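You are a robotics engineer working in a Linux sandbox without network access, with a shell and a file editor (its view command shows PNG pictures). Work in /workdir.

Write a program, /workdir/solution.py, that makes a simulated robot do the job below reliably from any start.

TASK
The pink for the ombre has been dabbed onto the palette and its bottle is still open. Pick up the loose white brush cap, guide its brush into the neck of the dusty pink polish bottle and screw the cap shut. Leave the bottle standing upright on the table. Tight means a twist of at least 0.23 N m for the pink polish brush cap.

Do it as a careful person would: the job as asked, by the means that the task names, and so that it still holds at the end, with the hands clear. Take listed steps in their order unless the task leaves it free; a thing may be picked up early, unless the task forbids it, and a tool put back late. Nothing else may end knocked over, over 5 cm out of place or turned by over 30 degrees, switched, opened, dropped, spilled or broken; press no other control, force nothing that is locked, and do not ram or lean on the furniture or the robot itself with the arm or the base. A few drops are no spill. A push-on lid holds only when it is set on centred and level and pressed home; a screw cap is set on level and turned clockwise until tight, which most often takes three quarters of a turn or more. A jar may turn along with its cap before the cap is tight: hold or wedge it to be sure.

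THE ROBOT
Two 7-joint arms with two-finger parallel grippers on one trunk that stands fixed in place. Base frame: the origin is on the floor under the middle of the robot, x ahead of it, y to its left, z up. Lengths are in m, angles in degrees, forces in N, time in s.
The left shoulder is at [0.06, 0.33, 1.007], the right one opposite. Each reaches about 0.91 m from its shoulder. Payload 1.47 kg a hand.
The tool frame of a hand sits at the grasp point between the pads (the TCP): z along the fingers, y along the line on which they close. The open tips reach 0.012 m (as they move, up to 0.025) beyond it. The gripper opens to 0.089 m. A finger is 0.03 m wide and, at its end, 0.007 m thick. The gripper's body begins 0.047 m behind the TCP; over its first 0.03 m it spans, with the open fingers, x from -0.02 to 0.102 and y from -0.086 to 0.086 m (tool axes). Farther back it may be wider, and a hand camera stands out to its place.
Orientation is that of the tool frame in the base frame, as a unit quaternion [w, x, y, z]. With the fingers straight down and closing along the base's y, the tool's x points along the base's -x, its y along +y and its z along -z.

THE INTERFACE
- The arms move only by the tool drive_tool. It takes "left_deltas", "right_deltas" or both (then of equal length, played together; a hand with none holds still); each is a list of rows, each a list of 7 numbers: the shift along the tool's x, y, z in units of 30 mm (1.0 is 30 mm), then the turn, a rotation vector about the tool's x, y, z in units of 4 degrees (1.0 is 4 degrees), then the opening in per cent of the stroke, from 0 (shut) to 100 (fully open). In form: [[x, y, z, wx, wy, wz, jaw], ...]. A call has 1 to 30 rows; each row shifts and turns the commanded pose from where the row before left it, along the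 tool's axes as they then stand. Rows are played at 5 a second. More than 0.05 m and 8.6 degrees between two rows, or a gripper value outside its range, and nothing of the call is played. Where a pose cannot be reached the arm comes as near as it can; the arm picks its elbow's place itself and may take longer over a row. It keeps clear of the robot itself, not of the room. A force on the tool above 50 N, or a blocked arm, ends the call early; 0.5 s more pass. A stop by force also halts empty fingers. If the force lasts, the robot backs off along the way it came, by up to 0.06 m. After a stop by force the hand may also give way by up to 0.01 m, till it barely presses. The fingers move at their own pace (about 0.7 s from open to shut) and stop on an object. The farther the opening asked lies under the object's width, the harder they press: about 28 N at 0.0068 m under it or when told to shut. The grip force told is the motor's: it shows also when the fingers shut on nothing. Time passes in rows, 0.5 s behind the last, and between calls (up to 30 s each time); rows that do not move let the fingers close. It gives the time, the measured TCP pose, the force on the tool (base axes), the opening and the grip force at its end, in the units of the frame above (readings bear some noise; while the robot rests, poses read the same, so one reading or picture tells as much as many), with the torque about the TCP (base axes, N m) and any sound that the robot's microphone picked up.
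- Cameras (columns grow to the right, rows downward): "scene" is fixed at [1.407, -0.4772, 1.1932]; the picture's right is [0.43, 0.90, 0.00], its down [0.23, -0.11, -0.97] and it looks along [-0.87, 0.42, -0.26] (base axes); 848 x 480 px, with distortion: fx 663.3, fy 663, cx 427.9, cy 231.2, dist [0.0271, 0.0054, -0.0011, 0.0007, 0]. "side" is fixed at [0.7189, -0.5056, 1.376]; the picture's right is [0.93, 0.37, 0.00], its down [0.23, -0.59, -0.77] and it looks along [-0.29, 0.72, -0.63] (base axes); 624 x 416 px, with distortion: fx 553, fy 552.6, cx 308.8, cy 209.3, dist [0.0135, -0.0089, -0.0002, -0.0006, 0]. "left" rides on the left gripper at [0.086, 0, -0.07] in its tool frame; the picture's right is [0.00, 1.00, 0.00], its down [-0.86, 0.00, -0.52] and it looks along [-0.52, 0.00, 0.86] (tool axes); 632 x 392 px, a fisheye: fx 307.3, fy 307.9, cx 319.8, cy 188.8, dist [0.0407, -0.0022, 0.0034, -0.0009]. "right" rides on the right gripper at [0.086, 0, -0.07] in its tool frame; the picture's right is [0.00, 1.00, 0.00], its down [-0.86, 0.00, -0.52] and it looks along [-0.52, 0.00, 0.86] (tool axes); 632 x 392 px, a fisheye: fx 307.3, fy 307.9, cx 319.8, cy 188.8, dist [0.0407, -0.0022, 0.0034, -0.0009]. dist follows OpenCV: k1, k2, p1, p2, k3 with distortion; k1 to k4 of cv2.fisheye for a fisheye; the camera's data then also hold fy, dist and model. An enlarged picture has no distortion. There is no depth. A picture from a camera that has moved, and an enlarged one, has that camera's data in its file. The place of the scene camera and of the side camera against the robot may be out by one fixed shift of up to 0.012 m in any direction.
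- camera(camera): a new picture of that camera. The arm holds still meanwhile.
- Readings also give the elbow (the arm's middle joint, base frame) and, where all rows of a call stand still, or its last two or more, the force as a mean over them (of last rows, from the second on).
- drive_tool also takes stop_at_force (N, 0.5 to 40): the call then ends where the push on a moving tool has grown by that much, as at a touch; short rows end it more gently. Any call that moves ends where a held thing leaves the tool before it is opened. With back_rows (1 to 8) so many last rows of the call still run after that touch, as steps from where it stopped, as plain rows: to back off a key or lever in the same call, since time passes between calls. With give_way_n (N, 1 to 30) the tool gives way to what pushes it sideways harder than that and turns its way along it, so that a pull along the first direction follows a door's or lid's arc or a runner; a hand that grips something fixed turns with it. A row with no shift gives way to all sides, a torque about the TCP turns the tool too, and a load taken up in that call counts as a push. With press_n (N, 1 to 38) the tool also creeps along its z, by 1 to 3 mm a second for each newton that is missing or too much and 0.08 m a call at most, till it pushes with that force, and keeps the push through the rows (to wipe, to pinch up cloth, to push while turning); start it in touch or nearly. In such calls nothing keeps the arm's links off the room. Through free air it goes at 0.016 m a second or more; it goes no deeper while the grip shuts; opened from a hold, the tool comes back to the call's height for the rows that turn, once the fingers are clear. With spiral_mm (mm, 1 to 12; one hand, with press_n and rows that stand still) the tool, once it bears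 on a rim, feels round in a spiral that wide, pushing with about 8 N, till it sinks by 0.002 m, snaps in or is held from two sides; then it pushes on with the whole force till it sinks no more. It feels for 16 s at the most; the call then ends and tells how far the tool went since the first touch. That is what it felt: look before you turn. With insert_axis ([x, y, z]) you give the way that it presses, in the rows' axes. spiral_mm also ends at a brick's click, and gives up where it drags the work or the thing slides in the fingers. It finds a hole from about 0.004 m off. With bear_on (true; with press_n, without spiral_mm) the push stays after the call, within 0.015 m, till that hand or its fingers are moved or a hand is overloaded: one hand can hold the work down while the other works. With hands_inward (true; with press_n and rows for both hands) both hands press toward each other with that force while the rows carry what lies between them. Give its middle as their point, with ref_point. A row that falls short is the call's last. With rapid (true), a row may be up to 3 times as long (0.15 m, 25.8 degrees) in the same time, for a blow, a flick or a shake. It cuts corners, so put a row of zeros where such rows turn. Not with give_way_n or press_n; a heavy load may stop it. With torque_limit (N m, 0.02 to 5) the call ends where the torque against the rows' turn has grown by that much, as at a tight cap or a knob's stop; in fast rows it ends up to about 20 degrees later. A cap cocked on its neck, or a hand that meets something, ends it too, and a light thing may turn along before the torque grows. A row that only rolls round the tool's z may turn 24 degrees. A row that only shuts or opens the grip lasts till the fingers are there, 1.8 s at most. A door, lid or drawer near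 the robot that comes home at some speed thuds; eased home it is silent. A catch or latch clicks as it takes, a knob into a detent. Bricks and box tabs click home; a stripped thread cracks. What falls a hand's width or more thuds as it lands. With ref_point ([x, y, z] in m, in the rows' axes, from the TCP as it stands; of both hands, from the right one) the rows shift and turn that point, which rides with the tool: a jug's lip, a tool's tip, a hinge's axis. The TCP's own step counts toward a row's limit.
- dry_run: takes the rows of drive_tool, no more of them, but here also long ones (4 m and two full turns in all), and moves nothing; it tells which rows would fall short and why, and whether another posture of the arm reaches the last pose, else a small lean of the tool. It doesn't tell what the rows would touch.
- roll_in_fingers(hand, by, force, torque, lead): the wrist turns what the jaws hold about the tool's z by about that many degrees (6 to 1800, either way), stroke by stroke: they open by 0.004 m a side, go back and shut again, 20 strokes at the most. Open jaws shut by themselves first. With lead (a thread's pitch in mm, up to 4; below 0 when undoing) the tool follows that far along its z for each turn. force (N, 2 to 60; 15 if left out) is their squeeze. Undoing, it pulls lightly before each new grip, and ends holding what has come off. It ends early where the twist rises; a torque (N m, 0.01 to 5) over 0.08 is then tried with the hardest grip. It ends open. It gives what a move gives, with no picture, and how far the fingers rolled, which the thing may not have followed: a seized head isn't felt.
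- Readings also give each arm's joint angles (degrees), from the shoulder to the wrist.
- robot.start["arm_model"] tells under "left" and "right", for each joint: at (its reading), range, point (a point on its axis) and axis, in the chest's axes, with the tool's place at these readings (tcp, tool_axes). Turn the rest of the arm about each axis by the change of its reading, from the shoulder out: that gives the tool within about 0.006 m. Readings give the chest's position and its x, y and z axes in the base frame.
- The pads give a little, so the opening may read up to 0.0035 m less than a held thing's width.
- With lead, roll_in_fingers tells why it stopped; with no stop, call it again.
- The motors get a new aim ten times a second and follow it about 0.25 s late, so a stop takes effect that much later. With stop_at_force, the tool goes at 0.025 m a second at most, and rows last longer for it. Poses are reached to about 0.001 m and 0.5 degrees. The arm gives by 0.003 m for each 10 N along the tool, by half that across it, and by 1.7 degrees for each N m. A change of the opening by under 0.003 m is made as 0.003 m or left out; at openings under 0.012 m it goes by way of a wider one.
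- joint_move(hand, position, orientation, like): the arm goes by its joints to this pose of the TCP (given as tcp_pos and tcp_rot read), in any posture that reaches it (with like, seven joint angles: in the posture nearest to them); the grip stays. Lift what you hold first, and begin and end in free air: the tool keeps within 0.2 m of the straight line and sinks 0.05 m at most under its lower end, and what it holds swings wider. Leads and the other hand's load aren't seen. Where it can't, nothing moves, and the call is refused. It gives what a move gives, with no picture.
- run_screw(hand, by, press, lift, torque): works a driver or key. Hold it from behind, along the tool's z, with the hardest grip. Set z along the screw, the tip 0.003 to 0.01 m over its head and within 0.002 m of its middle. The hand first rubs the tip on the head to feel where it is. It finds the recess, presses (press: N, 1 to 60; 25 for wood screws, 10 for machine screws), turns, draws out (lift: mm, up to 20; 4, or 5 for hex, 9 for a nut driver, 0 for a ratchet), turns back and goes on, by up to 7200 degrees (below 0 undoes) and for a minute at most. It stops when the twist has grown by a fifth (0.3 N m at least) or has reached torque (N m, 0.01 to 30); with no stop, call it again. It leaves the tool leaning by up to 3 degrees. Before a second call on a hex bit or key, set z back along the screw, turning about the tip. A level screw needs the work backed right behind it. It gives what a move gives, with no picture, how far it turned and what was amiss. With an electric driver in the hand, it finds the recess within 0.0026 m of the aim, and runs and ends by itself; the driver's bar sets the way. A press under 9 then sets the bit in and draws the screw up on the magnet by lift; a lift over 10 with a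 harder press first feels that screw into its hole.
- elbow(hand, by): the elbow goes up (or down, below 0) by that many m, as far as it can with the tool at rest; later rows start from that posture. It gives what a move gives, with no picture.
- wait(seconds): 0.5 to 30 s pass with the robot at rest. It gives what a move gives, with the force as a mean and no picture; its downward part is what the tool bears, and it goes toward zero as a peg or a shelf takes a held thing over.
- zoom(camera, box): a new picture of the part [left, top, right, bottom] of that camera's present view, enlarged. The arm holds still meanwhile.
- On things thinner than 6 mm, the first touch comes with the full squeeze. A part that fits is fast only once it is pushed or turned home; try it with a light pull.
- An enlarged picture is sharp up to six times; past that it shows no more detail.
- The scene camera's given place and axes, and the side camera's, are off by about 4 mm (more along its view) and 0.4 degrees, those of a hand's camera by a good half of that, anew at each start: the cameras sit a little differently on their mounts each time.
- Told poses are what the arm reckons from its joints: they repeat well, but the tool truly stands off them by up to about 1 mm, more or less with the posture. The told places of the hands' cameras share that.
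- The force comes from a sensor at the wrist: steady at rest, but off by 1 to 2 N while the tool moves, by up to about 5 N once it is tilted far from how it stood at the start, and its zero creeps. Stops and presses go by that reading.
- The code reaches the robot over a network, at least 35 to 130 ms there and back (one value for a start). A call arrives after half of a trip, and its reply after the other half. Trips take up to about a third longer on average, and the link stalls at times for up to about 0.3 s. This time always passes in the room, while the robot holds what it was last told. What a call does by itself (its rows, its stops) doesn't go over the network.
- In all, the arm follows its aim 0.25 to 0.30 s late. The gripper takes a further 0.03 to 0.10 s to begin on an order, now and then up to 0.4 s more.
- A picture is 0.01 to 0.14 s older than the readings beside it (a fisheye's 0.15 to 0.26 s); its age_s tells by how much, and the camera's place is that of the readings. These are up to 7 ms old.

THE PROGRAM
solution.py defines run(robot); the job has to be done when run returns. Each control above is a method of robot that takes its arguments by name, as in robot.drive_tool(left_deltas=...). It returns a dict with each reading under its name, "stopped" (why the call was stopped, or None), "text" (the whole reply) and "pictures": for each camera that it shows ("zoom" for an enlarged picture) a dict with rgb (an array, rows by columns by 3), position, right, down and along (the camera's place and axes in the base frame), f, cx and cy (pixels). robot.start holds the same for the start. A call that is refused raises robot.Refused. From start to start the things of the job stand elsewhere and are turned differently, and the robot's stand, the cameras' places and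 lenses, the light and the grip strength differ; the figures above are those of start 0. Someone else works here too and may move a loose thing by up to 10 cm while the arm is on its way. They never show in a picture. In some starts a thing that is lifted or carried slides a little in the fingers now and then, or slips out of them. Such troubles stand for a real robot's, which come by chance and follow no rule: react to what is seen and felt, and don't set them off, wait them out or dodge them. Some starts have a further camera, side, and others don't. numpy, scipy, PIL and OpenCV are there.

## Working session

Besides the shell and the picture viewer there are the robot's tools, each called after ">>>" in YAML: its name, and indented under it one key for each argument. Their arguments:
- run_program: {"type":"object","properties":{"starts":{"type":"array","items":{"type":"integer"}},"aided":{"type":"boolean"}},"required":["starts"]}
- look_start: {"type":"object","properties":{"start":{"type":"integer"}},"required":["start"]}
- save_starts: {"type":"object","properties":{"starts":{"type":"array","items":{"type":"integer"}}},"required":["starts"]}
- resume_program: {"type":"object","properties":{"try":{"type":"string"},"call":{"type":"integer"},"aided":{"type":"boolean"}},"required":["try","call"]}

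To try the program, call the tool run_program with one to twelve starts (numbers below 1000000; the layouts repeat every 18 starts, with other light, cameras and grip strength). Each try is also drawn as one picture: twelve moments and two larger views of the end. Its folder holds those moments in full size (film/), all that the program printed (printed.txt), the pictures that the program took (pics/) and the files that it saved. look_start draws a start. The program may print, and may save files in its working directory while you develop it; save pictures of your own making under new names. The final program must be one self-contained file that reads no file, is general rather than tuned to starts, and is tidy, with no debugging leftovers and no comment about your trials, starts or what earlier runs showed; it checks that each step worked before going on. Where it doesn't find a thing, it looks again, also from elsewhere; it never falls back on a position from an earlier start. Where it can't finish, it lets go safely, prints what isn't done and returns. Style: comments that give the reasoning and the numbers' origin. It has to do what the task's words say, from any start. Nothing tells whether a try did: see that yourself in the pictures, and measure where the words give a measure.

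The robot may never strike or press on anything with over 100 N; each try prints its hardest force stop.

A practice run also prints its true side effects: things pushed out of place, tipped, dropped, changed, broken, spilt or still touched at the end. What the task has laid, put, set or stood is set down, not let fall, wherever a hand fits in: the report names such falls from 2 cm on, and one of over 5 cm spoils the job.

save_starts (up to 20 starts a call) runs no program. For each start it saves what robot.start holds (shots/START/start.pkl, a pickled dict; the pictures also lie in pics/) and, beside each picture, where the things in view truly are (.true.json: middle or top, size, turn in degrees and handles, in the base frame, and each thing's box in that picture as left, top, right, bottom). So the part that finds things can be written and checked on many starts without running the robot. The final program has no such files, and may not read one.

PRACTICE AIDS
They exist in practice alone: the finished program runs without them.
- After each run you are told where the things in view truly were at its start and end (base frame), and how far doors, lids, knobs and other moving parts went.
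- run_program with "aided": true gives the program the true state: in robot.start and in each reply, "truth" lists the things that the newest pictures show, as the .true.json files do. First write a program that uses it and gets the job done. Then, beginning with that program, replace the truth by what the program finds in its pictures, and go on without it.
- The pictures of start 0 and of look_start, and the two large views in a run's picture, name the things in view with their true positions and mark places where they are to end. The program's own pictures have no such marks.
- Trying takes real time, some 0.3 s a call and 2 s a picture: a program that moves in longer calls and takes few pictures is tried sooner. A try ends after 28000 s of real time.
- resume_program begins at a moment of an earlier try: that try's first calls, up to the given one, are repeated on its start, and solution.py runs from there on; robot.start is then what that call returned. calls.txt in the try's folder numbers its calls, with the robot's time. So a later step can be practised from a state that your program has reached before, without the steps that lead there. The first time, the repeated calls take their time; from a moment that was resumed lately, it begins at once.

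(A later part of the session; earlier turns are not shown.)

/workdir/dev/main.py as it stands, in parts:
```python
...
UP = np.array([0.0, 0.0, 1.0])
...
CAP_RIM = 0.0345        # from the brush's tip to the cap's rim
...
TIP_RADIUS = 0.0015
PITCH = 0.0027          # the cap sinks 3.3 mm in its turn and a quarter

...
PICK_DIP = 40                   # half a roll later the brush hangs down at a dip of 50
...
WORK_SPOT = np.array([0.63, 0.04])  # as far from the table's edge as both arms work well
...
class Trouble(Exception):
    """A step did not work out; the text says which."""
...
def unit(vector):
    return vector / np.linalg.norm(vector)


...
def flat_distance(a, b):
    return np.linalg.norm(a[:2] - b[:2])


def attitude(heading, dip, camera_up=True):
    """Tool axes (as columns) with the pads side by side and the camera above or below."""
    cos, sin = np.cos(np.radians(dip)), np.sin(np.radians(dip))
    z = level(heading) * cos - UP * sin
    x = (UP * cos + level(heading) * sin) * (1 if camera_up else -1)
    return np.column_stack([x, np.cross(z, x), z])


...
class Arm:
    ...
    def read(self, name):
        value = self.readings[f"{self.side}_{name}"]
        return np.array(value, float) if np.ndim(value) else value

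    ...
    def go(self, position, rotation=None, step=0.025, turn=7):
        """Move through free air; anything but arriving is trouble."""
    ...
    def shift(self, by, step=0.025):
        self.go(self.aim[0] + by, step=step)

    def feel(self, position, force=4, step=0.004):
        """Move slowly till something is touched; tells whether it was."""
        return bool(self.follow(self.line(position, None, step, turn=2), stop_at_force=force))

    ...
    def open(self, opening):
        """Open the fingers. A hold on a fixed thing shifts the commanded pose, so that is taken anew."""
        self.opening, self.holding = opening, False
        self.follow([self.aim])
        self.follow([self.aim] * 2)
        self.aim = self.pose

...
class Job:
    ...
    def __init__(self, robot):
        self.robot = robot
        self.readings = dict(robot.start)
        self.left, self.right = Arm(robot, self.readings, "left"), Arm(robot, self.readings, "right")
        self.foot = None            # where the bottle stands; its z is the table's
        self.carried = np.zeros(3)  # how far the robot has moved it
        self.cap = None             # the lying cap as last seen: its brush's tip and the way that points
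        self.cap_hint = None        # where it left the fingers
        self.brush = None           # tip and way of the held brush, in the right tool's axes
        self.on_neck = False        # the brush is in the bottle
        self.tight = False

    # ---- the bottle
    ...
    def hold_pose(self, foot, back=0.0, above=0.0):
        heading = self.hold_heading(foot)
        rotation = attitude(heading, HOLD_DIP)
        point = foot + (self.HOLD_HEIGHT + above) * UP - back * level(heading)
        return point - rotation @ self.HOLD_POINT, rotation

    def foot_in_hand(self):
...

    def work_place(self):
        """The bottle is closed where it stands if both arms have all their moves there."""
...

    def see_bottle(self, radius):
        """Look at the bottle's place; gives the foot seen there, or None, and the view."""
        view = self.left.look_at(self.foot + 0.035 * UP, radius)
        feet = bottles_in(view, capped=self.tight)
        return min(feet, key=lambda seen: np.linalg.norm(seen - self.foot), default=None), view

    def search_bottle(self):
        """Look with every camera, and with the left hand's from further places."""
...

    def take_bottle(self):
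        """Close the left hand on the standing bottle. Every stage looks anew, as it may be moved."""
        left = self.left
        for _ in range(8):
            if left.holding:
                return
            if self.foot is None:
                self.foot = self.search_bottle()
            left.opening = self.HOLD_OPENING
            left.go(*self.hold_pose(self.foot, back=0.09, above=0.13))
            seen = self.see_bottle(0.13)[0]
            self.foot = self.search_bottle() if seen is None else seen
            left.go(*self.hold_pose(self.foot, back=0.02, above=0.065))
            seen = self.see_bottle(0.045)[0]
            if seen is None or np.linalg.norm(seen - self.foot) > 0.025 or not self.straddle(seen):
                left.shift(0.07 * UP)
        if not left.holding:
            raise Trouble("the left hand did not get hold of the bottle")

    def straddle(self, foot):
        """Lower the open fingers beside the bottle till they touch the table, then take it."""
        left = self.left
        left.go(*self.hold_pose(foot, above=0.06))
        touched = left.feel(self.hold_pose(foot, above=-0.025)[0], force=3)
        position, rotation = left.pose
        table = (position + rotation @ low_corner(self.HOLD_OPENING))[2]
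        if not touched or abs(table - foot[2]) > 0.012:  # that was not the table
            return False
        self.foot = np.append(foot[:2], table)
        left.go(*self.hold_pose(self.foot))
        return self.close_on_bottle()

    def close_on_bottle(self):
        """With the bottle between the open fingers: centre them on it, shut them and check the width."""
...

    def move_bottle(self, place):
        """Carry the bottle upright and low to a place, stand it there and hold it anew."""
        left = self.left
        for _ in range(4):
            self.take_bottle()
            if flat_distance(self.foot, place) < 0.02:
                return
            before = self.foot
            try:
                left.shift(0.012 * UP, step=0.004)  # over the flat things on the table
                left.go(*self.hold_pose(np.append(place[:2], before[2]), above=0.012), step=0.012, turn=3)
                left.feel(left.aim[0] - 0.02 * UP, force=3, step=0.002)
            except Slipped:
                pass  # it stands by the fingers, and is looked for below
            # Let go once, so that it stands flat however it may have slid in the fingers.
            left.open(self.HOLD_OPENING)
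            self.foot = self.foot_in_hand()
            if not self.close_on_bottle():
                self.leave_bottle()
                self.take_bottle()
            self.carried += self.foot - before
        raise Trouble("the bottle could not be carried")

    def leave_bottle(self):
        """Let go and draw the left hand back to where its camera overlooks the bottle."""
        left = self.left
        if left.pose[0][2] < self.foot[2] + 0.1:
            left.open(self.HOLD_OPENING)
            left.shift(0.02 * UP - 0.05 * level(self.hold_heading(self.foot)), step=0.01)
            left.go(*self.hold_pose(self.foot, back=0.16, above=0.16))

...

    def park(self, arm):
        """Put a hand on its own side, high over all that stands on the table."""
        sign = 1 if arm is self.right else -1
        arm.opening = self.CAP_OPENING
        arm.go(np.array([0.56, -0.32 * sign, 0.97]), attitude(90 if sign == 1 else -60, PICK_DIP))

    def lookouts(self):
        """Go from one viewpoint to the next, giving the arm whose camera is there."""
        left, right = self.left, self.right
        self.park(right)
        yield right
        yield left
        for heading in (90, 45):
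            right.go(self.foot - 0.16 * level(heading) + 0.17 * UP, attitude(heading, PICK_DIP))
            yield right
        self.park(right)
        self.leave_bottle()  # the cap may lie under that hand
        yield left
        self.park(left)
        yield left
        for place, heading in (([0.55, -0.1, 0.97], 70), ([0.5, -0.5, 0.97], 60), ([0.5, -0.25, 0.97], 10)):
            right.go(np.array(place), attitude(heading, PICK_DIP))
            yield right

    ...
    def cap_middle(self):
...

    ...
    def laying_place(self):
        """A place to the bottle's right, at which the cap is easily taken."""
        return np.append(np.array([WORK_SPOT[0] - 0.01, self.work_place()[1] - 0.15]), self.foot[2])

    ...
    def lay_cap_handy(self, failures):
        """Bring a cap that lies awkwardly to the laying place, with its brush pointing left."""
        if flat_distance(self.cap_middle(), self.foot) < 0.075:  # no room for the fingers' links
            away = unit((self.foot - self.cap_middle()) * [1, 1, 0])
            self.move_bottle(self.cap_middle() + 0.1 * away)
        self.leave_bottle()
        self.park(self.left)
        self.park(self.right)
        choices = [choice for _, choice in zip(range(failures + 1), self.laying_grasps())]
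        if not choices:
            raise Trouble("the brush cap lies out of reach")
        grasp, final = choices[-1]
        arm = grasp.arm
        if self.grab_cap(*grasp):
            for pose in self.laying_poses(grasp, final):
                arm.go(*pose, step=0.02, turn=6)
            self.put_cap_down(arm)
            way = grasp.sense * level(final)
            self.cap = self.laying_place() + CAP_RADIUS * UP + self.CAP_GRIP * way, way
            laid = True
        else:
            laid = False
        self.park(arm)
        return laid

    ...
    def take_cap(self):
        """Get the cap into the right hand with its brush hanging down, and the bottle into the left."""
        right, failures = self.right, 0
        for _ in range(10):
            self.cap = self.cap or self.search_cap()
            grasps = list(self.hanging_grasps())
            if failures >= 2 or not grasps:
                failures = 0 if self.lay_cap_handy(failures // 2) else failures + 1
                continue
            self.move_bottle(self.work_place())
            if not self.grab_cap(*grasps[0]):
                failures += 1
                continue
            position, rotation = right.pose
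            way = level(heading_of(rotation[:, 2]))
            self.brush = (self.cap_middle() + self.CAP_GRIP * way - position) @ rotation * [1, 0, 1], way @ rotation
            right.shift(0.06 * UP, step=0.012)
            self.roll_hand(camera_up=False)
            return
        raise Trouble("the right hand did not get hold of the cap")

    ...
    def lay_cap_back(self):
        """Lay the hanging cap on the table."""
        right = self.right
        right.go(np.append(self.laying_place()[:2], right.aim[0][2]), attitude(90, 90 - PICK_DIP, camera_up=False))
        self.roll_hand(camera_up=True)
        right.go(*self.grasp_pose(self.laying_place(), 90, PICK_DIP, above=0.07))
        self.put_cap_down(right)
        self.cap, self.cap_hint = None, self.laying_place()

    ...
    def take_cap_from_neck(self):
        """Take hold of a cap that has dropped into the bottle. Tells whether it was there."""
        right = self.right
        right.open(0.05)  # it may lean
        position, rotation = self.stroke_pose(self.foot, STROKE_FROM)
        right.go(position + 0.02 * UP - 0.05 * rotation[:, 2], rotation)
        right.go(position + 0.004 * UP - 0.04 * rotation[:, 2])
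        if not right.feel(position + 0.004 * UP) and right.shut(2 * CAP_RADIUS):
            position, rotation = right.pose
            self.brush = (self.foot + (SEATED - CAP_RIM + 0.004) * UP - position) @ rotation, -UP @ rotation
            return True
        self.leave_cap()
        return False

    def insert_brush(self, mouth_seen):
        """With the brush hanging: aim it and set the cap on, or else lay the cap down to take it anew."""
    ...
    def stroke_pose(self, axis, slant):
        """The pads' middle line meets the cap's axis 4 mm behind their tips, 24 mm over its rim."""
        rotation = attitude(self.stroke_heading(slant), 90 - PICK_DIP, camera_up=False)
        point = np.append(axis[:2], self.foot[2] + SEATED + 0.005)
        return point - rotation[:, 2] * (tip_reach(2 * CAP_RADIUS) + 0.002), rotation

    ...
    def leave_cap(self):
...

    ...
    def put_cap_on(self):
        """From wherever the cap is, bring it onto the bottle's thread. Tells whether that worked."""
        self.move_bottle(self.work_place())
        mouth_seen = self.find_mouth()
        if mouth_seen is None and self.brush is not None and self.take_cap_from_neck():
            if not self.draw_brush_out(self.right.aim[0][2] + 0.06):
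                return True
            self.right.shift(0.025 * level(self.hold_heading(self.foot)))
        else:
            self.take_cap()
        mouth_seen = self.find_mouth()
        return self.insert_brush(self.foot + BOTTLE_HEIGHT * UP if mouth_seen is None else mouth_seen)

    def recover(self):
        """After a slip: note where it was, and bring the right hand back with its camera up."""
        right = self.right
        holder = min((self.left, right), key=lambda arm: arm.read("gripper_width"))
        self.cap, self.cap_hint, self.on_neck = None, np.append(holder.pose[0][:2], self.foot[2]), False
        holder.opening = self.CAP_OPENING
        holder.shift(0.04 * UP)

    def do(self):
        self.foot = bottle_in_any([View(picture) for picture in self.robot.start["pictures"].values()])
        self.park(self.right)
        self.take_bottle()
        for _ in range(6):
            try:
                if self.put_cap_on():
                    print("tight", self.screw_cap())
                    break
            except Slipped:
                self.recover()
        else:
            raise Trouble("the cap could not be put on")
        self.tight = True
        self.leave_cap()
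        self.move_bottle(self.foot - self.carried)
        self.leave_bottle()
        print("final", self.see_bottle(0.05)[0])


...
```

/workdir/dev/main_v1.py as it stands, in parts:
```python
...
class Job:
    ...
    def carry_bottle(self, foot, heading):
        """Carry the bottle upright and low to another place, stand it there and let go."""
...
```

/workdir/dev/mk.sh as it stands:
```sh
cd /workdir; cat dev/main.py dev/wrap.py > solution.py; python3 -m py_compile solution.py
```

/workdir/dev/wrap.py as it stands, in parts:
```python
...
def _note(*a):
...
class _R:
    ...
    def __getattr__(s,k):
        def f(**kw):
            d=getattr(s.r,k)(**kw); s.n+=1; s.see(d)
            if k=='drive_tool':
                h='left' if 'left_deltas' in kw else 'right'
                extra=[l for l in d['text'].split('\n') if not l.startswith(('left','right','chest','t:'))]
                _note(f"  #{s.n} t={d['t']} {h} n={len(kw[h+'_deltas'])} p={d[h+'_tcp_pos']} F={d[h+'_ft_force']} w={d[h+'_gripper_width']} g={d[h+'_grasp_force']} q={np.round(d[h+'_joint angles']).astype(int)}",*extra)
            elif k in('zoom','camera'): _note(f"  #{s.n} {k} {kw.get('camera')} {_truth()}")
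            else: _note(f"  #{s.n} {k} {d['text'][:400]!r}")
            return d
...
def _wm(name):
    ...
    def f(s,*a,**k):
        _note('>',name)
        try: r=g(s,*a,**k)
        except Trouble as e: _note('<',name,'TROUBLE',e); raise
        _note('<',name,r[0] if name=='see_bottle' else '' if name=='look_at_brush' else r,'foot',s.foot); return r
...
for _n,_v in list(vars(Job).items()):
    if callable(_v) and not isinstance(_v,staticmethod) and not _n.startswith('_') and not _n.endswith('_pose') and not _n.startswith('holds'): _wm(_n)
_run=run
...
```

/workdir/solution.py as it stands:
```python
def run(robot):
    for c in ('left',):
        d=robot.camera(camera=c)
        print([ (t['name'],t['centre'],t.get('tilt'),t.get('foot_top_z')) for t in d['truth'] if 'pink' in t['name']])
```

```bash
cd /workdir && python3 - <<'EOF'
s=open('dev/main.py').read()
def rep(a,b,n=1):
    global s
    assert s.count(a)>=1,a
    s=s.replace(a,b)
def between(a,b,new):
    global s
    i=s.index(a); j=s.index(b,i); s=s[:i]+new+s[j:]
rep('''PITCH = 0.0027 ''','''RIM_HEIGHT = 0.0465     # of the cap's rim over the table, where the thread begins
PITCH = 0.0027 ''')
rep('SEATED - CAP_RIM + 0.004','RIM_HEIGHT + 0.004 - CAP_RIM')
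rep('SEATED + 0.005','RIM_HEIGHT + 0.006')
rep('''"""The pads' middle line meets the cap's axis 4 mm behind their tips, 24 mm over its rim."""''','''"""As the cap is picked up: the pads' middle line meets its axis 2 mm past their tips, 6 mm over its rim."""''')
rep(', capped=self.tight','')
rep('''        self.carried = np.zeros(3)  # how far the robot has moved it
''','''        self.home = None            # where it stood when it was first taken
''')
rep('''        self.tight = False
''','')
between('    def take_bottle(self):','    def straddle','''    def take_bottle(self):
        """Close the left hand on the standing bottle. Every stage looks anew, as it may be moved."""
        left = self.left
        self.park(self.right)
        for _ in range(8):
            if self.foot is None:
                self.foot = self.search_bottle()
            left.opening = self.HOLD_OPENING
            left.go(*self.hold_pose(self.foot, back=0.09, above=0.13))
            seen = self.see_bottle(0.13)[0]
            if seen is None:
                self.foot = self.search_bottle()
                continue
            self.foot = seen
            left.go(*self.hold_pose(self.foot, back=0.02, above=0.065))
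            seen = self.see_bottle(0.045)[0]
            if seen is not None and np.linalg.norm(seen - self.foot) < 0.025 and self.straddle(seen):
                return
            left.shift(0.07 * UP)
        raise Trouble("the left hand did not get hold of the bottle")

''')
between('    def move_bottle(self, place):','    def leave_bottle','''    def carry_bottle(self, place):
        """Carry the held bottle upright and low to a place, stand it there and open the fingers."""
        left = self.left
        try:
            left.shift(0.012 * UP, step=0.004)  # over the flat things on the table
            left.go(*self.hold_pose(np.append(place[:2], self.foot[2]), above=0.012), step=0.012, turn=3)
            left.feel(left.aim[0] - 0.02 * UP, force=3, step=0.002)
        except Slipped:
            pass  # it now stands by the fingers, short of the place
        left.open(self.HOLD_OPENING)
        self.foot = self.foot_in_hand()

    def hold_bottle(self, place=None):
        """Have the left hand hold the bottle at a place, by default where it can be worked on."""
        for _ in range(4):
            if not self.left.holding:
                self.take_bottle()
            goal = self.work_place() if place is None else place
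            if flat_distance(self.foot, goal) < 0.025:
                return
            self.carry_bottle(goal)  # letting go stands it flat, however it has slid in the fingers
            if not self.close_on_bottle():
                self.leave_bottle()
        raise Trouble("the bottle could not be carried")

''')
between('    def park(self, arm):','    def lookouts','''    def park(self, arm):
        """Put a hand on its own side, camera up, high over all that stands on the table."""
        sign = 1 if arm is self.right else -1
        place = np.array([0.56, -0.32 * sign, 0.97])
        arm.opening = self.CAP_OPENING
        if arm.read("joint angles")[6] > 0:  # the shortest turn might wind the last joint to its end
            arm.go(place, attitude(10 * sign, 80))
        arm.go(place, attitude(90 if arm is self.right else -60, PICK_DIP))

''')
rep('''np.append(np.array([WORK_SPOT[0] - 0.01, self.work_place()[1] - 0.15]), self.foot[2])''','''np.array([WORK_SPOT[0] - 0.01, min(self.foot[1], self.work_place()[1]) - 0.15, self.foot[2]])''')
rep('''            away = unit((self.foot - self.cap_middle()) * [1, 1, 0])
            self.move_bottle(self.cap_middle() + 0.1 * away)
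''','''            y = self.cap_middle()[1]  # along the table's edge, never toward it
            self.hold_bottle(np.array([self.foot[0], y + np.copysign(0.1, self.foot[1] + 0.01 - y)]))
''')
rep('self.move_bottle(self.work_place())','self.hold_bottle()')
rep('''        if mouth_seen is None and self.brush is not None and self.take_cap_from_neck():''','''        camera_down = self.right.aim[1][2, 0] < -0.3  # so the cap has just been lost over the bottle
        if mouth_seen is None and camera_down and self.take_cap_from_neck():''')
rep('''        holder.shift(0.04 * UP)
''','''        holder.shift(-0.08 * holder.aim[1][:, 2])
''')
rep('''        right = self.right
        holder = min((self.left, right),''','''        holder = min((self.left, self.right),''')
rep('''"""After a slip: note where it was, and bring the right hand back with its camera up."""''','''"""After the cap has slipped away: note where that was, and draw the empty hand back."""''')
rep('''        self.park(self.right)
        self.take_bottle()
        for _ in range(6):''','''        self.take_bottle()
        self.home = self.foot
        for _ in range(6):''')
rep('''        self.tight = True
        self.leave_cap()
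        self.move_bottle(self.foot - self.carried)
''','''        self.leave_cap()
        if flat_distance(self.foot, self.home) > 0.02:
            self.carry_bottle(self.home)
''')
open('dev/main.py','w').write(s)
w=open('dev/wrap.py').read()
w=w.replace("not _n.startswith('holds')","_n not in ('hold_heading','stroke_heading','cap_middle','laying_place','laying_poses','work_place','foot_in_hand','twists','lookouts','hanging_grasps','laying_grasps')")
w=w.replace("_note('>',name)","_note('>',name,*[getattr(x,'side',x) for x in a])")
w=w.replace("else: _note(f\"  #{s.n} {k} {d['text'][:400]!r}\")","else: _note(f\"  #{s.n} {k} {d['text'][:200]!r}\")")
w=w.replace("s.n+=1;","s.n+=(k!='dry_run');")
open('dev/wrap.py','w').write(w)
EOF
sh dev/mk.sh; wc -l dev/main.py
```

```text
1024 dev/main.py
```

>>> run_program:
  starts: [17,2,0,13]
  aided: true

```text
start 17: the program ran to its end; ended at 185 s after 158 calls; force stops 0; side effects: none; picture: runs/015_start17/film.png
truly, at the start (base frame, m): pink polish bottle middle [0.555, 0.033, 0.787], turned 107.0 degrees; pink polish brush cap middle [0.71, -0.215, 0.772], turned 90.0 degrees; red nail tip middle [0.775, 0.194, 0.79], turned -170.0 degrees; ombre sponge middle [0.77, -0.225, 0.768]
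truly, at the end (base frame, m): pink polish bottle middle [0.553, 0.032, 0.787], turned 102.0 degrees; pink polish brush cap middle [0.553, 0.032, 0.803], turned 36.0 degrees; acrylic palette middle [0.8, -0.096, 0.764], turned -82.0 degrees; ombre sponge middle [0.77, -0.225, 0.768]; top gel brush cap middle [0.925, -0.205, 0.803], turned -82.0 degrees; red nail tip middle [0.775, 0.194, 0.79], turned -170.0 degrees; dotting tool middle [0.723, 0.34, 0.764], turned 179.0 degrees; tip stand middle [0.78, 0.195, 0.775], turned -170.0 degrees; liner brush middle [0.74, 0.345, 0.764], turned -178.0 degrees; bare nail tip middle [0.962, -0.033, 0.801], turned 175.0 degrees; bare nail tip middle [0.962, 0.001, 0.801], turned -177.0 degrees; tip stand middle [0.968, -0.033, 0.785], turned 175.0 degrees; tip stand middle [0.968, 0.001, 0.785], turned -177.0 degrees; bare nail tip middle [0.962, 0.035, 0.801], turned -179.0 degrees; filter drawer middle [0.858, -0.42, 0.802], slid to -0.0 (shut 0.0, open 0.132); tip stand middle [0.968, 0.035, 0.785], turned -179.0 degrees
truly, parts that move: filter drawer slides from 0 (shut) to 132 (open) mm: -0 at the start, -0 to -0 on the way, -0 at the end; collector switch slides from 0 (shut) to 16 (open) mm: 0 at the start, 0 to 0 on the way, 0 at the end; pump dish slides from 0 (shut) to 6 (open) mm: -0 at the start, -0 to -0 on the way, -0 at the end
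 [ 0.2 -0.3 -0.3]
twist 60.0 [ 0.007 -0.005] [-0.8 -0.3 -0.1] [ 0.7  0.1 -0.5]
twist 72.0 [0.004 0.071] [-0.9 -0.6 -0.3] [ 1.5  0.8 -0.5]
twist 84.0 [-0.01   0.104] [-2.1 -0.8  0.1] [ 3.1  1.6 -0.3]
twist 96.0 [0.021 0.095] [-3.1 -0.3  0. ] [ 4.2  1.6 -0.6]
twist 108.0 [ 0.004 -0.013] [0.3 0.6 0.1] [-0.6 -0.7  0. ]
twist 120.0 [0.006 0.038] [-0.6 -0.7  0.2] [ 0.9  1.  -0.5]
twist 132.0 [0.006 0.084] [-2.1 -1.2  0.7] [ 3.3  1.5 -0.6]
twist 144.0 [0.029 0.07 ] [-2.8 -1.   0.4] [ 4.2  2.  -0.8]
twist 156.0 [0.021 0.01 ] [-0.5 -0.6  0.5] [ 0.9  0.4 -0.1]
twist 168.0 [0.001 0.059] [-2.2 -0.9  1.8] [ 2.6  1.  -0.4]
twist 180.0 [0.021 0.071] [-3.1 -1.   2.5] [ 3.5  1.7 -0.8]
twist 192.0 [0.024 0.135] [-3.4 -1.5  1.8] [ 4.9  2.4 -0.7]
twist 204.0 [-0.001  0.007] [-1.5 -0.8  0.1] [ 1.5  0.7 -0.1]
twist 216.0 [-0.001  0.077] [-1.8 -1.8  0.2] [ 2.5  2.1 -0.5]
twist 228.0 [0.012 0.11 ] [-3.5 -1.6  0.6] [ 4.4  2.5 -0.6]
twist 240.0 [0.025 0.101] [-4.1 -1.7  0.8] [ 5.2  3.  -0.5]
twist 252.0 [0.029 0.03 ] [-2.2 -0.8  0.4] [ 2.5  1.  -0.3]
twist 264.0 [0.055 0.044] [-2.5 -0.9  0.3] [ 2.9  1.1 -0.2]
twist 276.0 [-0.003  0.076] [-3.8 -1.2  0.6] [ 4.6  1.9 -0.9]
twist 288.0 [0.024 0.124] [-4.2 -1.5  0.4] [ 5.6  2.5 -0.7]
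twist 300.0 [0.001 0.04 ] [-1.9 -1.2  0. ] [ 1.9  0.9 -0.4]
twist 312.0 [-0.01   0.086] [-3.5 -1.6  0.9] [ 3.5  1.5 -0.2]
twist 324.0 [0.001 0.067] [-3.3 -2.   0.9] [ 3.8  2.2 -0.8]
twist 336.0 [0.036 0.101] [-4.  -1.5  0.8] [ 4.7  1.9 -0.6]
twist 348.0 [-0.023 -0.01 ] [-1.1 -1.2  0. ] [ 1.2  1.1 -0.3]
twist 360.0 [-0.004  0.078] [-3.1 -1.1  0.3] [ 3.6  1.6 -0.3]
twist 372.0 [0.003 0.07 ] [-3.3 -1.3  0.3] [ 4.   2.2 -0.7]
twist 384.0 [0.021 0.076] [-3.6 -1.2  1. ] [ 4.9  1.9 -0.6]
twist 396.0 [-0.014  0.036] [-0.5 -0.7 -0.1] [ 0.5  0.3 -0.4]
twist 408.0 [0.05  0.103] [-2.5 -1.4  0.3] [ 3.5  1.9 -0.4]
twist 420.0 [0.021 0.118] [-2.2 -1.7  0.3] [ 3.1  2.5 -0.4]
twist 432.0 [0.112 0.215] [-3.4 -1.1  1.6] [ 4.1  2.2 -0.7]
twist 435.0 [0.183 0.116] [ 0.2  0.1 -0.1] [-0.6  0.  -0.1]
twist 438.0 [0.216 0.16 ] [-0.3 -0.1  0. ] [0.2 0.2 0. ]
twist 441.0 [0.271 0.238] [-0.8  0.   0.2] [ 0.8  0.  -0.3]
twist 444.0 [0.195 0.169] [-2.  -0.5  0.6] [1.9 0.6 0.1]
twist 447.0 [0.194 0.251] [-2.8 -0.8  0.5] [ 3.   1.1 -0.3]
twist 450.0 [0.295 0.289] [-2.5  0.5  0. ] [ 2.6  0.2 -0.3]
twist 453.0 [0.27  0.298] [-2.8  0.2  0.4] [ 3.1  0.2 -0.5]
twist 456.0 [0.337 0.371] [-2.2  0.3  0.1] [ 2.7  0.2 -0.3]
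tight (np.float64(0.3538681528371608), 456.0)
final [0.5534 0.0295 0.7428]

start 2: the program ran to its end; ended at 317 s after 237 calls; force stops 0; side effects: none; picture: runs/015_start2/film.png
truly, at the start (base frame, m): pink polish bottle middle [0.809, 0.013, 0.787], turned 57.0 degrees; pink polish brush cap middle [0.66, -0.215, 0.772], turned 90.0 degrees; red nail tip middle [0.725, 0.194, 0.79], turned -170.0 degrees; dotting tool middle [0.673, 0.34, 0.764], turned 179.0 degrees; ombre sponge middle [0.72, -0.225, 0.768]; tip stand middle [0.73, 0.195, 0.775], turned -170.0 degrees; liner brush middle [0.69, 0.345, 0.764], turned -178.0 degrees
truly, at the end (base frame, m): pink polish bottle middle [0.806, 0.012, 0.787], turned 69.0 degrees; red nail tip middle [0.725, 0.194, 0.79], turned -170.0 degrees; tip stand middle [0.73, 0.195, 0.775], turned -170.0 degrees; bare nail tip middle [0.795, 0.2, 0.79], turned 175.0 degrees; acrylic palette middle [0.75, -0.096, 0.764], turned -82.0 degrees; tip stand middle [0.8, 0.2, 0.775], turned 175.0 degrees; ombre sponge middle [0.72, -0.225, 0.768]; pink polish brush cap middle [0.806, 0.012, 0.803], turned 41.0 degrees; gel pot lid middle [0.9, 0.19, 0.785], turned -80.0 degrees; long timer button middle [0.89, 0.31, 0.865], slid to -0.0 (shut 0.0, open 0.003); ombre nail tip middle [0.913, 0.102, 0.801], turned -176.0 degrees; sweater gel pot middle [0.9, 0.19, 0.774], turned -80.0 degrees; bare nail tip middle [0.912, 0.069, 0.801], turned 178.0 degrees; dotting tool middle [0.673, 0.34, 0.764], turned 179.0 degrees; tip stand middle [0.918, 0.103, 0.785], turned -176.0 degrees; liner brush middle [0.69, 0.345, 0.764], turned -178.0 degrees
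truly, parts that move: filter drawer slides from 0 (shut) to 132 (open) mm: -0 at the start, -0 to -0 on the way, -0 at the end; pump dish slides from 0 (shut) to 6 (open) mm: -0 at the start, -0 to -0 on the way, -0 at the end; collector switch slides from 0 (shut) to 16 (open) mm: 0 at the start, 0 to 0 on the way, 0 at the end; long timer button slides from 0 (shut) to 3 (open) mm: -0 at the start, -0 to -0 on the way, -0 at the end; medium timer button slides from 0 (shut) to 3 (open) mm: -0 at the start, -0 to -0 on the way, -0 at the end; short timer button slides from 0 (shut) to 3 (open) mm: -0 at the start, -0 to -0 on the way, -0 at the end
] [ 0.2  2.  -1.5]
twist 48.0 [ 0.08  -0.099] [-0.3 -0.3  0.2] [ 0.4  1.9 -0.7]
twist 60.0 [-0.063  0.066] [-1.6 -0.5 -0.2] [ 1.   1.1 -0.9]
twist 72.0 [0.002 0.045] [-0.7 -1.1  0.5] [ 0.5  2.4 -0.8]
twist 84.0 [0.001 0.011] [-0.9 -0.9  0.5] [ 0.7  2.2 -0.6]
twist 96.0 [0.005 0.029] [-1.3 -1.2  0.4] [ 1.2  2.6 -0.4]
twist 108.0 [0.048 0.045] [0.6 0.6 0. ] [-0.7  0.9 -0.9]
twist 120.0 [0.041 0.022] [0.2 0.2 0.1] [-0.1  1.1 -0.8]
twist 132.0 [ 0.02  -0.003] [-0.6 -0.2  0.2] [ 0.5  1.7 -0.8]
twist 144.0 [ 0.046 -0.011] [-0.8 -0.5 -0.3] [ 0.4  1.8 -0.7]
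twist 156.0 [0.062 0.053] [0.3 1.2 0.1] [ 0.   0.2 -0.7]
twist 168.0 [0.034 0.035] [-0.1  0.7  0.1] [ 0.1  0.7 -0.8]
twist 180.0 [ 0.022 -0.049] [0.  0.2 0. ] [-0.4  1.6 -1. ]
twist 192.0 [ 0.052 -0.014] [-0.7 -0.1  0.4] [ 0.7  1.2 -0.8]
twist 204.0 [-0.012  0.006] [-0.1  1.   0.3] [ 0.   0.3 -0.8]
twist 216.0 [-0.012  0.018] [-0.1  1.1 -0.1] [ 0.2  0.4 -0.7]
twist 228.0 [-0.061 -0.067] [-0.4  0.2 -0.1] [ 0.1  1.1 -0.7]
twist 240.0 [ 0.023 -0.031] [-0.3  0.7 -0.1] [ 0.7  1.  -0.4]
twist 252.0 [-0.019  0.032] [1.8 1.3 0.1] [-2.2 -0.5 -1. ]
twist 264.0 [0.001 0.014] [ 1.8  1.4 -0.2] [-2.1 -0.3 -0.8]
twist 276.0 [-0.052  0.029] [0.8 1.1 0.1] [-1.2  0.3 -1. ]
twist 288.0 [-0.018 -0.024] [ 0.4  0.9 -0.2] [-0.7  0.6 -0.5]
twist 300.0 [0.044 0.032] [ 0.4  0.4 -0.3] [-0.5  1.2 -0.8]
twist 312.0 [0.05  0.007] [ 0.5 -0.4 -0.2] [-0.6  1.7 -0.7]
twist 324.0 [ 0.046 -0.002] [-0.8 -0.4  0.2] [ 1.1  2.2 -0.4]
twist 336.0 [0.066 0.06 ] [-1.7 -0.5  0.6] [ 1.7  2.  -0.4]
twist 348.0 [-0.026 -0.001] [-0.1  0.1  0.1] [ 0.4  0.8 -0.2]
twist 360.0 [-0.001 -0.027] [-0.6  0.   0.7] [ 0.2  0.6 -0.4]
twist 372.0 [-0.038 -0.09 ] [-0.7 -0.7  0.2] [ 0.4  2.1 -0.3]
twist 384.0 [-0.047 -0.067] [-0.7 -0.7 -0.2] [0.6 2.6 0.6]
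twist 396.0 [0.068 0.024] [0.9 1.5 0.1] [-1.  -0.2 -0.9]
twist 408.0 [0.036 0.048] [ 0.9  1.1 -0.4] [-0.8  0.2 -0.8]
twist 420.0 [-0.02   0.012] [0.8 0.5 0. ] [-1.1  0.3 -0.8]
twist 432.0 [0.234 0.164] [ 0.8  1.  -0.1] [-0.8  0.8 -0.5]
twist 435.0 [0.192 0.255] [-0.8  0.7 -0.1] [ 0.5  0.8 -0.7]
twist 438.0 [0.12  0.184] [-1.   0.7  0.2] [ 1.1  0.7 -0.9]
twist 441.0 [0.187 0.239] [-1.5  1.2  0.6] [ 1.5  0.4 -0.8]
twist 444.0 [0.228 0.303] [-1.7  1.6  0.2] [ 1.8  0.  -0.6]
twist 447.0 [0.265 0.3  ] [-1.   1.5  0.5] [ 0.6 -0.8 -0.3]
twist 450.0 [0.292 0.343] [-1.3  1.5  0.2] [ 1.7  0.1 -0.8]
twist 453.0 [0.358 0.366] [-1.2  2.3  1.3] [ 0.8 -0.3 -0.5]
tight (np.float64(0.3620837181050579), 453.0)
final [0.8049 0.0091 0.7481]

start 0: the program ran to its end; ended at 349 s after 309 calls; force stops 0; side effects: none; picture: runs/015_start0/film.png
truly, at the start (base frame, m): pink polish bottle middle [0.561, 0.102, 0.787], turned 25.0 degrees; pink polish brush cap middle [0.71, -0.165, 0.772], turned 90.0 degrees; red nail tip middle [0.775, 0.244, 0.79], turned -170.0 degrees; ombre sponge middle [0.77, -0.175, 0.768]; tip stand middle [0.78, 0.245, 0.775], turned -170.0 degrees; dotting tool middle [0.723, 0.39, 0.764], turned 179.0 degrees
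truly, at the end (base frame, m): pink polish bottle middle [0.56, 0.101, 0.787], turned 34.0 degrees; pink polish brush cap middle [0.56, 0.101, 0.803], turned -77.0 degrees; acrylic palette middle [0.8, -0.046, 0.764], turned -82.0 degrees; ombre sponge middle [0.77, -0.175, 0.768]; top gel brush cap middle [0.925, -0.155, 0.803], turned -82.0 degrees; red nail tip middle [0.775, 0.244, 0.79], turned -170.0 degrees; dotting tool middle [0.723, 0.39, 0.764], turned 179.0 degrees; tip stand middle [0.78, 0.245, 0.775], turned -170.0 degrees; liner brush middle [0.74, 0.395, 0.764], turned -178.0 degrees; bare nail tip middle [0.962, 0.017, 0.801], turned 175.0 degrees; base gel brush cap middle [0.975, -0.085, 0.803], turned -102.0 degrees; bare nail tip middle [0.962, 0.051, 0.801], turned -177.0 degrees; tip stand middle [0.968, 0.017, 0.785], turned 175.0 degrees; base gel bottle middle [0.975, -0.085, 0.787], turned -102.0 degrees; tip stand middle [0.968, 0.051, 0.785], turned -177.0 degrees; bare nail tip middle [0.962, 0.085, 0.801], turned -179.0 degrees
truly, parts that move: filter drawer slides from 0 (shut) to 132 (open) mm: -0 at the start, -0 to -0 on the way, -0 at the end; collector switch slides from 0 (shut) to 16 (open) mm: 0 at the start, 0 to 0 on the way, 0 at the end; pump dish slides from 0 (shut) to 6 (open) mm: -0 at the start, -0 to -0 on the way, -0 at the end
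5.3  -5.5   3.6] [ 9.1  4.1 -1.4]
twist 717.0 [0.131 0.129] [-15.3  -5.2   3.7] [ 9.   3.4 -1.7]
twist 720.0 [0.111 0.13 ] [-15.5  -5.2   4.1] [ 9.3  3.7 -1.5]
twist 723.0 [0.038 0.038] [-10.2  -5.3   1.5] [ 4.1  4.  -1.8]
twist 726.0 [0.031 0.031] [-10.1  -5.3   1.9] [ 4.3  3.1 -2. ]
twist 729.0 [0.084 0.041] [-10.5  -5.9   2. ] [ 4.9  4.4 -1.5]
twist 732.0 [0.102 0.035] [-11.   -6.    2.2] [ 5.2  4.5 -1.8]
twist 744.0 [0.06 0.02] [-12.7  -6.7   2.9] [ 6.4  4.9 -1.5]
twist 756.0 [0.117 0.115] [-15.2  -6.6   3.7] [ 8.5  4.9 -1.7]
twist 759.0 [0.115 0.128] [-14.8  -6.8   2.9] [ 8.3  4.9 -1.7]
twist 762.0 [0.138 0.11 ] [-15.3  -6.5   3. ] [ 8.7  5.1 -1.6]
twist 765.0 [0.107 0.095] [-16.2  -6.3   3.1] [ 9.6  4.5 -1.4]
twist 768.0 [0.09 0.11] [-16.4  -6.8   3.9] [10.   5.2 -1.7]
twist 780.0 [0.075 0.039] [-10.2  -4.2   1.6] [ 4.2  2.7 -1.6]
twist 792.0 [0.096 0.058] [-11.8  -4.5   1.8] [ 5.7  3.3 -1.8]
twist 804.0 [0.135 0.105] [-13.8  -5.2   3.1] [ 7.2  3.3 -1.8]
twist 807.0 [0.143 0.14 ] [-14.7  -5.3   3.1] [ 8.4  3.9 -1.7]
twist 810.0 [0.092 0.066] [-14.1  -5.4   1.9] [ 7.6  3.3 -1.6]
twist 816.0 [0.081 0.092] [-15.1  -5.3   3. ] [ 8.7  3.5 -1.7]
twist 828.0 [0.048 0.054] [-10.6  -4.3   2.2] [ 4.4  2.7 -1.4]
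twist 840.0 [0.085 0.093] [-11.6  -4.8   2.6] [ 5.6  3.2 -1.7]
twist 852.0 [0.181 0.185] [-13.9  -5.    3.1] [ 7.4  3.6 -1.5]
twist 855.0 [0.233 0.217] [-14.4  -5.    3.4] [ 8.   3.6 -1.7]
twist 858.0 [0.139 0.146] [-15.   -5.6   3.6] [ 8.1  4.1 -1.6]
twist 861.0 [0.104 0.126] [-15.1  -5.5   3.7] [ 8.7  3.7 -1.6]
twist 864.0 [0.115 0.11 ] [-15.4  -5.5   4.2] [ 9.1  3.9 -1.7]
twist 867.0 [0.063 0.108] [-11.9  -6.    2.7] [ 6.2  4.4 -1.5]
twist 870.0 [0.073 0.093] [-12.2  -6.2   2.9] [ 6.4  4.6 -1.8]
twist 873.0 [0.049 0.091] [-12.1  -6.5   2. ] [ 5.8  5.3 -1.6]
twist 876.0 [0.077 0.069] [-13.1  -6.3   2.7] [ 7.   5.  -1.7]
twist 888.0 [0.142 0.116] [-14.9  -7.    3.3] [ 8.7  5.5 -1.7]
twist 891.0 [0.191 0.19 ] [-15.   -7.5   3.3] [ 9.   5.8 -1.6]
twist 894.0 [0.233 0.185] [-15.1  -7.1   3.6] [ 8.9  5.6 -1.9]
twist 897.0 [0.245 0.204] [-15.8  -7.2   4.1] [ 9.4  6.  -1.9]
twist 900.0 [0.234 0.197] [-16.1  -7.5   4.1] [10.2  6.1 -1.9]
twist 903.0 [0.171 0.132] [-16.5  -7.2   4.1] [10.1  5.9 -1.7]
twist 906.0 [0.15  0.123] [-16.9  -7.4   4.4] [10.7  5.6 -1.6]
twist 909.0 [0.131 0.108] [-17.5  -7.7   4.6] [11.1  6.3 -1.5]
twist 912.0 [0.451 0.385] [-17.7  -6.3   4.3] [11.7  4.9 -1.7]
tight (np.float64(0.41807990798639666), 912.0)
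final [0.5584 0.0999 0.7477]

start 13: the program ran to its end; ended at 222 s after 184 calls; force stops 0; side effects: none; picture: runs/015_start13/film.png
truly, at the start (base frame, m): pink polish bottle middle [0.78, 0.192, 0.787], turned 169.0 degrees; pink polish brush cap middle [0.71, -0.115, 0.772], turned 90.0 degrees; ombre sponge middle [0.77, -0.125, 0.768]; acrylic palette middle [0.8, 0.004, 0.764], turned -82.0 degrees
truly, at the end (base frame, m): pink polish bottle middle [0.781, 0.195, 0.787], turned 157.0 degrees; red nail tip middle [0.775, 0.294, 0.79], turned -170.0 degrees; ombre sponge middle [0.77, -0.125, 0.768]; pink polish brush cap middle [0.781, 0.195, 0.803], turned 40.0 degrees; tip stand middle [0.78, 0.295, 0.775], turned -170.0 degrees; dotting tool middle [0.723, 0.44, 0.764], turned 179.0 degrees; bare nail tip middle [0.845, 0.3, 0.79], turned 175.0 degrees; liner brush middle [0.74, 0.445, 0.764], turned -178.0 degrees; acrylic palette middle [0.8, 0.004, 0.764], turned -82.0 degrees; tip stand middle [0.85, 0.3, 0.775], turned 175.0 degrees; long timer button middle [0.94, 0.41, 0.865], slid to -0.0 (shut 0.0, open 0.003); top gel brush cap middle [0.925, -0.105, 0.803], turned -82.0 degrees; top gel bottle middle [0.925, -0.105, 0.787], turned -82.0 degrees; gel pot lid middle [0.95, 0.29, 0.785], turned -80.0 degrees; filter drawer middle [0.858, -0.32, 0.802], slid to -0.0 (shut 0.0, open 0.132); sweater gel pot middle [0.95, 0.29, 0.774], turned -80.0 degrees
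truly, parts that move: filter drawer slides from 0 (shut) to 132 (open) mm: -0 at the start, -0 to -0 on the way, -0 at the end; sanding band turns from 0 (shut) to 360 (open) degrees: -0 at the start, -0 to -0 on the way, -0 at the end; file speed ring turns from 0 (shut) to 120 (open) degrees: 60 at the start, 60 to 60 on the way, 60 at the end; long timer button slides from 0 (shut) to 3 (open) mm: -0 at the start, -0 to -0 on the way, -0 at the end
3] [ 4.2  0.1 -0.1]
twist 195.0 [-0.033 -0.043] [1.  0.1 0. ] [ 1.3 -1.8  1.5]
twist 198.0 [-0.04   0.015] [ 0.6 -0.2  0.2] [ 1.2 -2.2  2. ]
twist 201.0 [-0.012 -0.024] [ 0.5 -0.4  0.4] [ 1.5 -1.2  0.7]
twist 204.0 [-0.021 -0.008] [-0.3 -0.3  0.4] [ 2.5 -1.9 -0.1]
twist 216.0 [-0.002  0.004] [-1.  -0.9  0.2] [ 2.2 -1.2 -0.5]
twist 228.0 [-0.011  0.007] [-1.6 -1.2 -0.2] [2.3 0.  0.1]
twist 240.0 [0.025 0.042] [-2.  -1.2  0.1] [ 3.5  0.4 -0.2]
twist 252.0 [-0.001  0.012] [ 0.8 -0.7 -0.3] [ 1.1 -1.2 -0.4]
twist 264.0 [0.035 0.048] [-0.2 -1.1 -0.3] [ 2.3 -0.7 -0.5]
twist 276.0 [0.055 0.027] [-1.3 -0.9 -0.4] [ 2.7 -0.7 -0.7]
twist 288.0 [0.138 0.138] [-2.1 -0.6 -0.2] [ 3.6 -0.4 -0.4]
twist 291.0 [0.005 0.001] [-0.1 -1.  -0.2] [ 1.5 -0.9 -0.6]
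twist 294.0 [-0.004  0.03 ] [-1.  -0.9  0.3] [ 2.7 -0.9 -0.3]
twist 297.0 [-0.     0.026] [-0.4 -1.3 -0.5] [ 2.2 -0.5 -0.4]
twist 300.0 [-0.016  0.081] [-2.  -1.1  0. ] [ 3.7 -0.4 -0.5]
twist 312.0 [0.002 0.048] [-2.  -1.4 -0.1] [ 3.3 -0.2 -0.2]
twist 324.0 [0.002 0.089] [-2.6 -2.  -0.1] [4.  0.5 0.1]
twist 336.0 [0.148 0.188] [-2.7 -0.9  0.4] [ 4.1  0.2 -0.5]
twist 339.0 [-0.002  0.011] [ 1.2 -0.1 -0.1] [ 0.8 -1.5 -0.2]
twist 342.0 [-0.003 -0.008] [0.9 0.2 0. ] [ 0.9 -2.  -0.4]
twist 345.0 [-0.014  0.009] [0.9 0.1 0.4] [ 0.6 -1.9  0. ]
twist 348.0 [-0.028  0.012] [0.5 0.1 0.1] [ 0.6 -1.8 -0.4]
twist 360.0 [0.004 0.017] [ 0.3 -0.7 -0.1] [ 1.  -0.7 -0.5]
twist 372.0 [0.004 0.023] [-1.2 -1.2 -0.3] [ 2.5  0.  -0.6]
twist 384.0 [0.08  0.118] [-2.  -0.5 -0.2] [ 2.7 -0.8 -0.2]
twist 396.0 [0.025 0.041] [ 0.7 -0.3  0.1] [ 1.5 -1.2 -0.2]
twist 408.0 [-0.021  0.047] [-1.3 -1.  -0.1] [ 2.7 -0.3 -0.4]
twist 420.0 [-0.023  0.071] [-2.3 -1.1 -0.1] [ 3.5 -0.4 -0.2]
twist 432.0 [0.151 0.219] [-3.  -1.1  0.3] [ 4.1  0.  -0.1]
twist 435.0 [0.128 0.117] [2.  0.4 0. ] [-0.4 -2.3 -0.1]
twist 438.0 [0.162 0.157] [1.5 0.2 0.2] [ 0.  -1.8 -0.5]
twist 441.0 [0.2   0.215] [ 0.8 -0.4  0.2] [ 0.9 -1.7 -0.4]
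twist 444.0 [0.149 0.159] [ 1.2 -1.2 -0.3] [ 0.2 -0.8 -0.2]
twist 447.0 [0.232 0.216] [ 1.1 -0.6  0.1] [ 0.6 -0.7 -0.4]
twist 450.0 [0.193 0.264] [ 1.  -1.7 -0.1] [0.9 0.4 0.1]
twist 453.0 [0.226 0.295] [ 0.8 -1.   0.3] [ 0.5 -0.8 -0.4]
twist 456.0 [0.215 0.306] [ 0.7 -0.9  0.7] [ 0.5 -0.6 -0.3]
twist 459.0 [0.285 0.34 ] [ 0.8 -1.2  0.2] [ 0.7 -0.8  0.5]
twist 462.0 [0.272 0.345] [ 0.3 -0.7  0.7] [ 1.  -0.9 -0.5]
twist 465.0 [0.331 0.394] [ 0.2 -0.7  0.1] [ 1.5 -1.  -0.2]
tight (np.float64(0.3628075537980134), 465.0)
final [0.7857 0.1932 0.738 ]
```

```bash
cd /workdir && grep -v '^  #\|see_bottle\|look_at_brush' runs/015_start2/dev.log | cut -c1-200 | head -120
```

```text
> do
bottle_in_any -> [0.8091 0.0132 0.7546]
> take_bottle
> park right
< park None foot [0.8091 0.0132 0.7546]
> straddle [0.8087 0.0101 0.7595]
> close_on_bottle
< close_on_bottle True foot [0.8084 0.0093 0.7607]
< straddle True foot [0.8084 0.0093 0.7607]
< take_bottle None foot [0.8084 0.0093 0.7607]
> put_cap_on
> hold_bottle
> carry_bottle [0.63   0.04   0.7607]
< carry_bottle None foot [0.6298 0.0395 0.7607]
> close_on_bottle
< close_on_bottle True foot [0.6288 0.0395 0.7607]
< hold_bottle None foot [0.6288 0.0395 0.7607]
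> find_mouth
mouth_in -> [0.6263 0.0391 0.8157]
< find_mouth [0.6263 0.0391 0.8157] foot [0.6288 0.0395 0.7607]
> take_cap
> search_cap
> park right
< park None foot [0.6288 0.0395 0.7607]
lying_cap_in -> (array([ 0.6634, -0.1818,  0.7725]), array([-0.0091,  1.    , -0.    ]))
< search_cap (array([ 0.6634, -0.1818,  0.7725]), array([-0.0091,  1.    , -0.    ])) foot [0.6288 0.0395 0.7607]
> hold_bottle
< hold_bottle None foot [0.6288 0.0395 0.7607]
> grab_cap right 90.51910471523088 40 1
lying_cap_in -> (array([ 0.6626, -0.1815,  0.7725]), array([-0.0087,  1.    ,  0.    ]))
lying_cap_in -> (array([ 0.6623, -0.1811,  0.7725]), array([-0.0051,  1.    , -0.    ]))
< grab_cap True foot [0.6288 0.0395 0.7607]
> roll_hand
< roll_hand None foot [0.6288 0.0395 0.7607]
< take_cap None foot [0.6288 0.0395 0.7607]
> find_mouth
mouth_in -> [0.6263 0.0391 0.8157]
< find_mouth [0.6263 0.0391 0.8157] foot [0.6288 0.0395 0.7607]
> insert_brush [0.6263 0.0391 0.8157]
> aim_brush [0.6263 0.0391 0.8157]
< aim_brush TROUBLE the right hand lost what it held
< insert_brush TROUBLE the right hand lost what it held
< put_cap_on TROUBLE the right hand lost what it held
> recover
< recover None foot [0.6288 0.0395 0.7607]
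> put_cap_on
> hold_bottle
< hold_bottle None foot [0.6288 0.0395 0.7607]
> find_mouth
mouth_in -> [0.6263 0.0391 0.8157]
< find_mouth [0.6263 0.0391 0.8157] foot [0.6288 0.0395 0.7607]
> take_cap
> search_cap
> park right
< park None foot [0.6288 0.0395 0.7607]
lying_cap_in -> (array([ 0.631 , -0.0565,  0.7725]), array([-0.1369, -0.9906, -0.    ]))
< search_cap (array([ 0.631 , -0.0565,  0.7725]), array([-0.1369, -0.9906, -0.    ])) foot [0.6288 0.0395 0.7607]
> lay_cap_handy 0
> hold_bottle [0.6288 0.097 ]
> carry_bottle [0.6288 0.097 ]
< carry_bottle None foot [0.6296 0.0974 0.7607]
> close_on_bottle
< close_on_bottle True foot [0.6297 0.0934 0.7607]
< hold_bottle None foot [0.6297 0.0934 0.7607]
> leave_bottle
< leave_bottle None foot [0.6297 0.0934 0.7607]
> park left
< park None foot [0.6297 0.0934 0.7607]
> park right
< park None foot [0.6297 0.0934 0.7607]
> grab_cap right 82.13374122029819 90 -1
lying_cap_in -> (array([ 0.6293, -0.057 ,  0.7725]), array([-0.1381, -0.9904, -0.    ]))
lying_cap_in -> (array([ 0.6297, -0.0575,  0.7725]), array([-0.1358, -0.9907, -0.    ]))
< grab_cap True foot [0.6297 0.0934 0.7607]
> put_cap_down right
< put_cap_down None foot [0.6297 0.0934 0.7607]
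> park right
< park None foot [0.6297 0.0934 0.7607]
< lay_cap_handy True foot [0.6297 0.0934 0.7607]
> hold_bottle
> take_bottle
> park right
< park None foot [0.6297 0.0934 0.7607]
> straddle [0.6277 0.0914 0.7597]
> close_on_bottle
< close_on_bottle True foot [0.6285 0.0913 0.7608]
< straddle True foot [0.6285 0.0913 0.7608]
< take_bottle None foot [0.6285 0.0913 0.7608]
> carry_bottle [0.63   0.04   0.7608]
< carry_bottle None foot [0.6302 0.0399 0.7608]
> close_on_bottle
< close_on_bottle True foot [0.6282 0.038  0.7608]
< hold_bottle None foot [0.6282 0.038  0.7608]
> grab_cap right 90.00000000000001 40 1
lying_cap_in -> (array([ 0.6222, -0.0561,  0.7726]), array([-0.005,  1.   , -0.   ]))
lying_cap_in -> (array([ 0.6222, -0.0554,  0.7726]), array([-0.0001,  1.    , -0.    ]))
< grab_cap True foot [0.6282 0.038  0.7608]
> roll_hand
< roll_hand None foot [0.6282 0.038  0.7608]
< take_cap None foot [0.6282 0.038  0.7608]
> find_mouth
mouth_in -> [0.6252 0.0377 0.8158]
< find_mouth [0.6252 0.0377 0.8158] foot [0.6282 0.038  0.7608]
> insert_brush [0.6252 0.0377 0.8158]
> aim_brush [0.6252 0.0377 0.8158]
held_brush_in -> (array([0.6363, 0.016 , 0.8323]), array([-0.04  , -0.0152, -0.9991]))
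held_brush_in -> (array([0.6366, 0.0175, 0.8269]), array([ 0.0001,  0.0041, -1.    ]))
neck_in -> [0.6251 0.0388 0.8108]
reckon -> (array([0.0277, 0.0004, 0.0569]), array([ 0.68  , -0.006 ,  0.7332]), array([0.6256, 0.0369, 0.815 ]), np.float64(0.9972032261288843))
held_brush_in -> (array([0.6324, 0.0223, 0.8367]), array([-0.0106,  0.0002, -0.9999]))
held_brush_in -> (array([0.6323, 0.0224, 0.836 ]), array([-0.0034,  0.0044, -1.    ]))
neck_in -> [0.6258 0.0368 0.8108]
reckon -> (array([0.0264, 0.0001, 0.0587]), array([ 0.6786, -0.0027,  0.7345]), array([0.6267, 0.0385, 0.815 ]), np.float64(1.8754719503524113))
< aim_brush [0.6267 0.0385 0.815 ] foot [0.6282 0.038  0.7608]
> set_cap_on [0.6267 0.0385 0.815 ]
< set_cap_on True foot [0.6282 0.038  0.7608]
< insert_brush True foot [0.6282 0.038  0.7608]
< put_cap_on True foot [0.6282 0.038  0.7608]
> screw_cap
< screw_cap (np.float64(0.3620837181050579), 453.0) foot [0.6282 0.038  0.7608]
```

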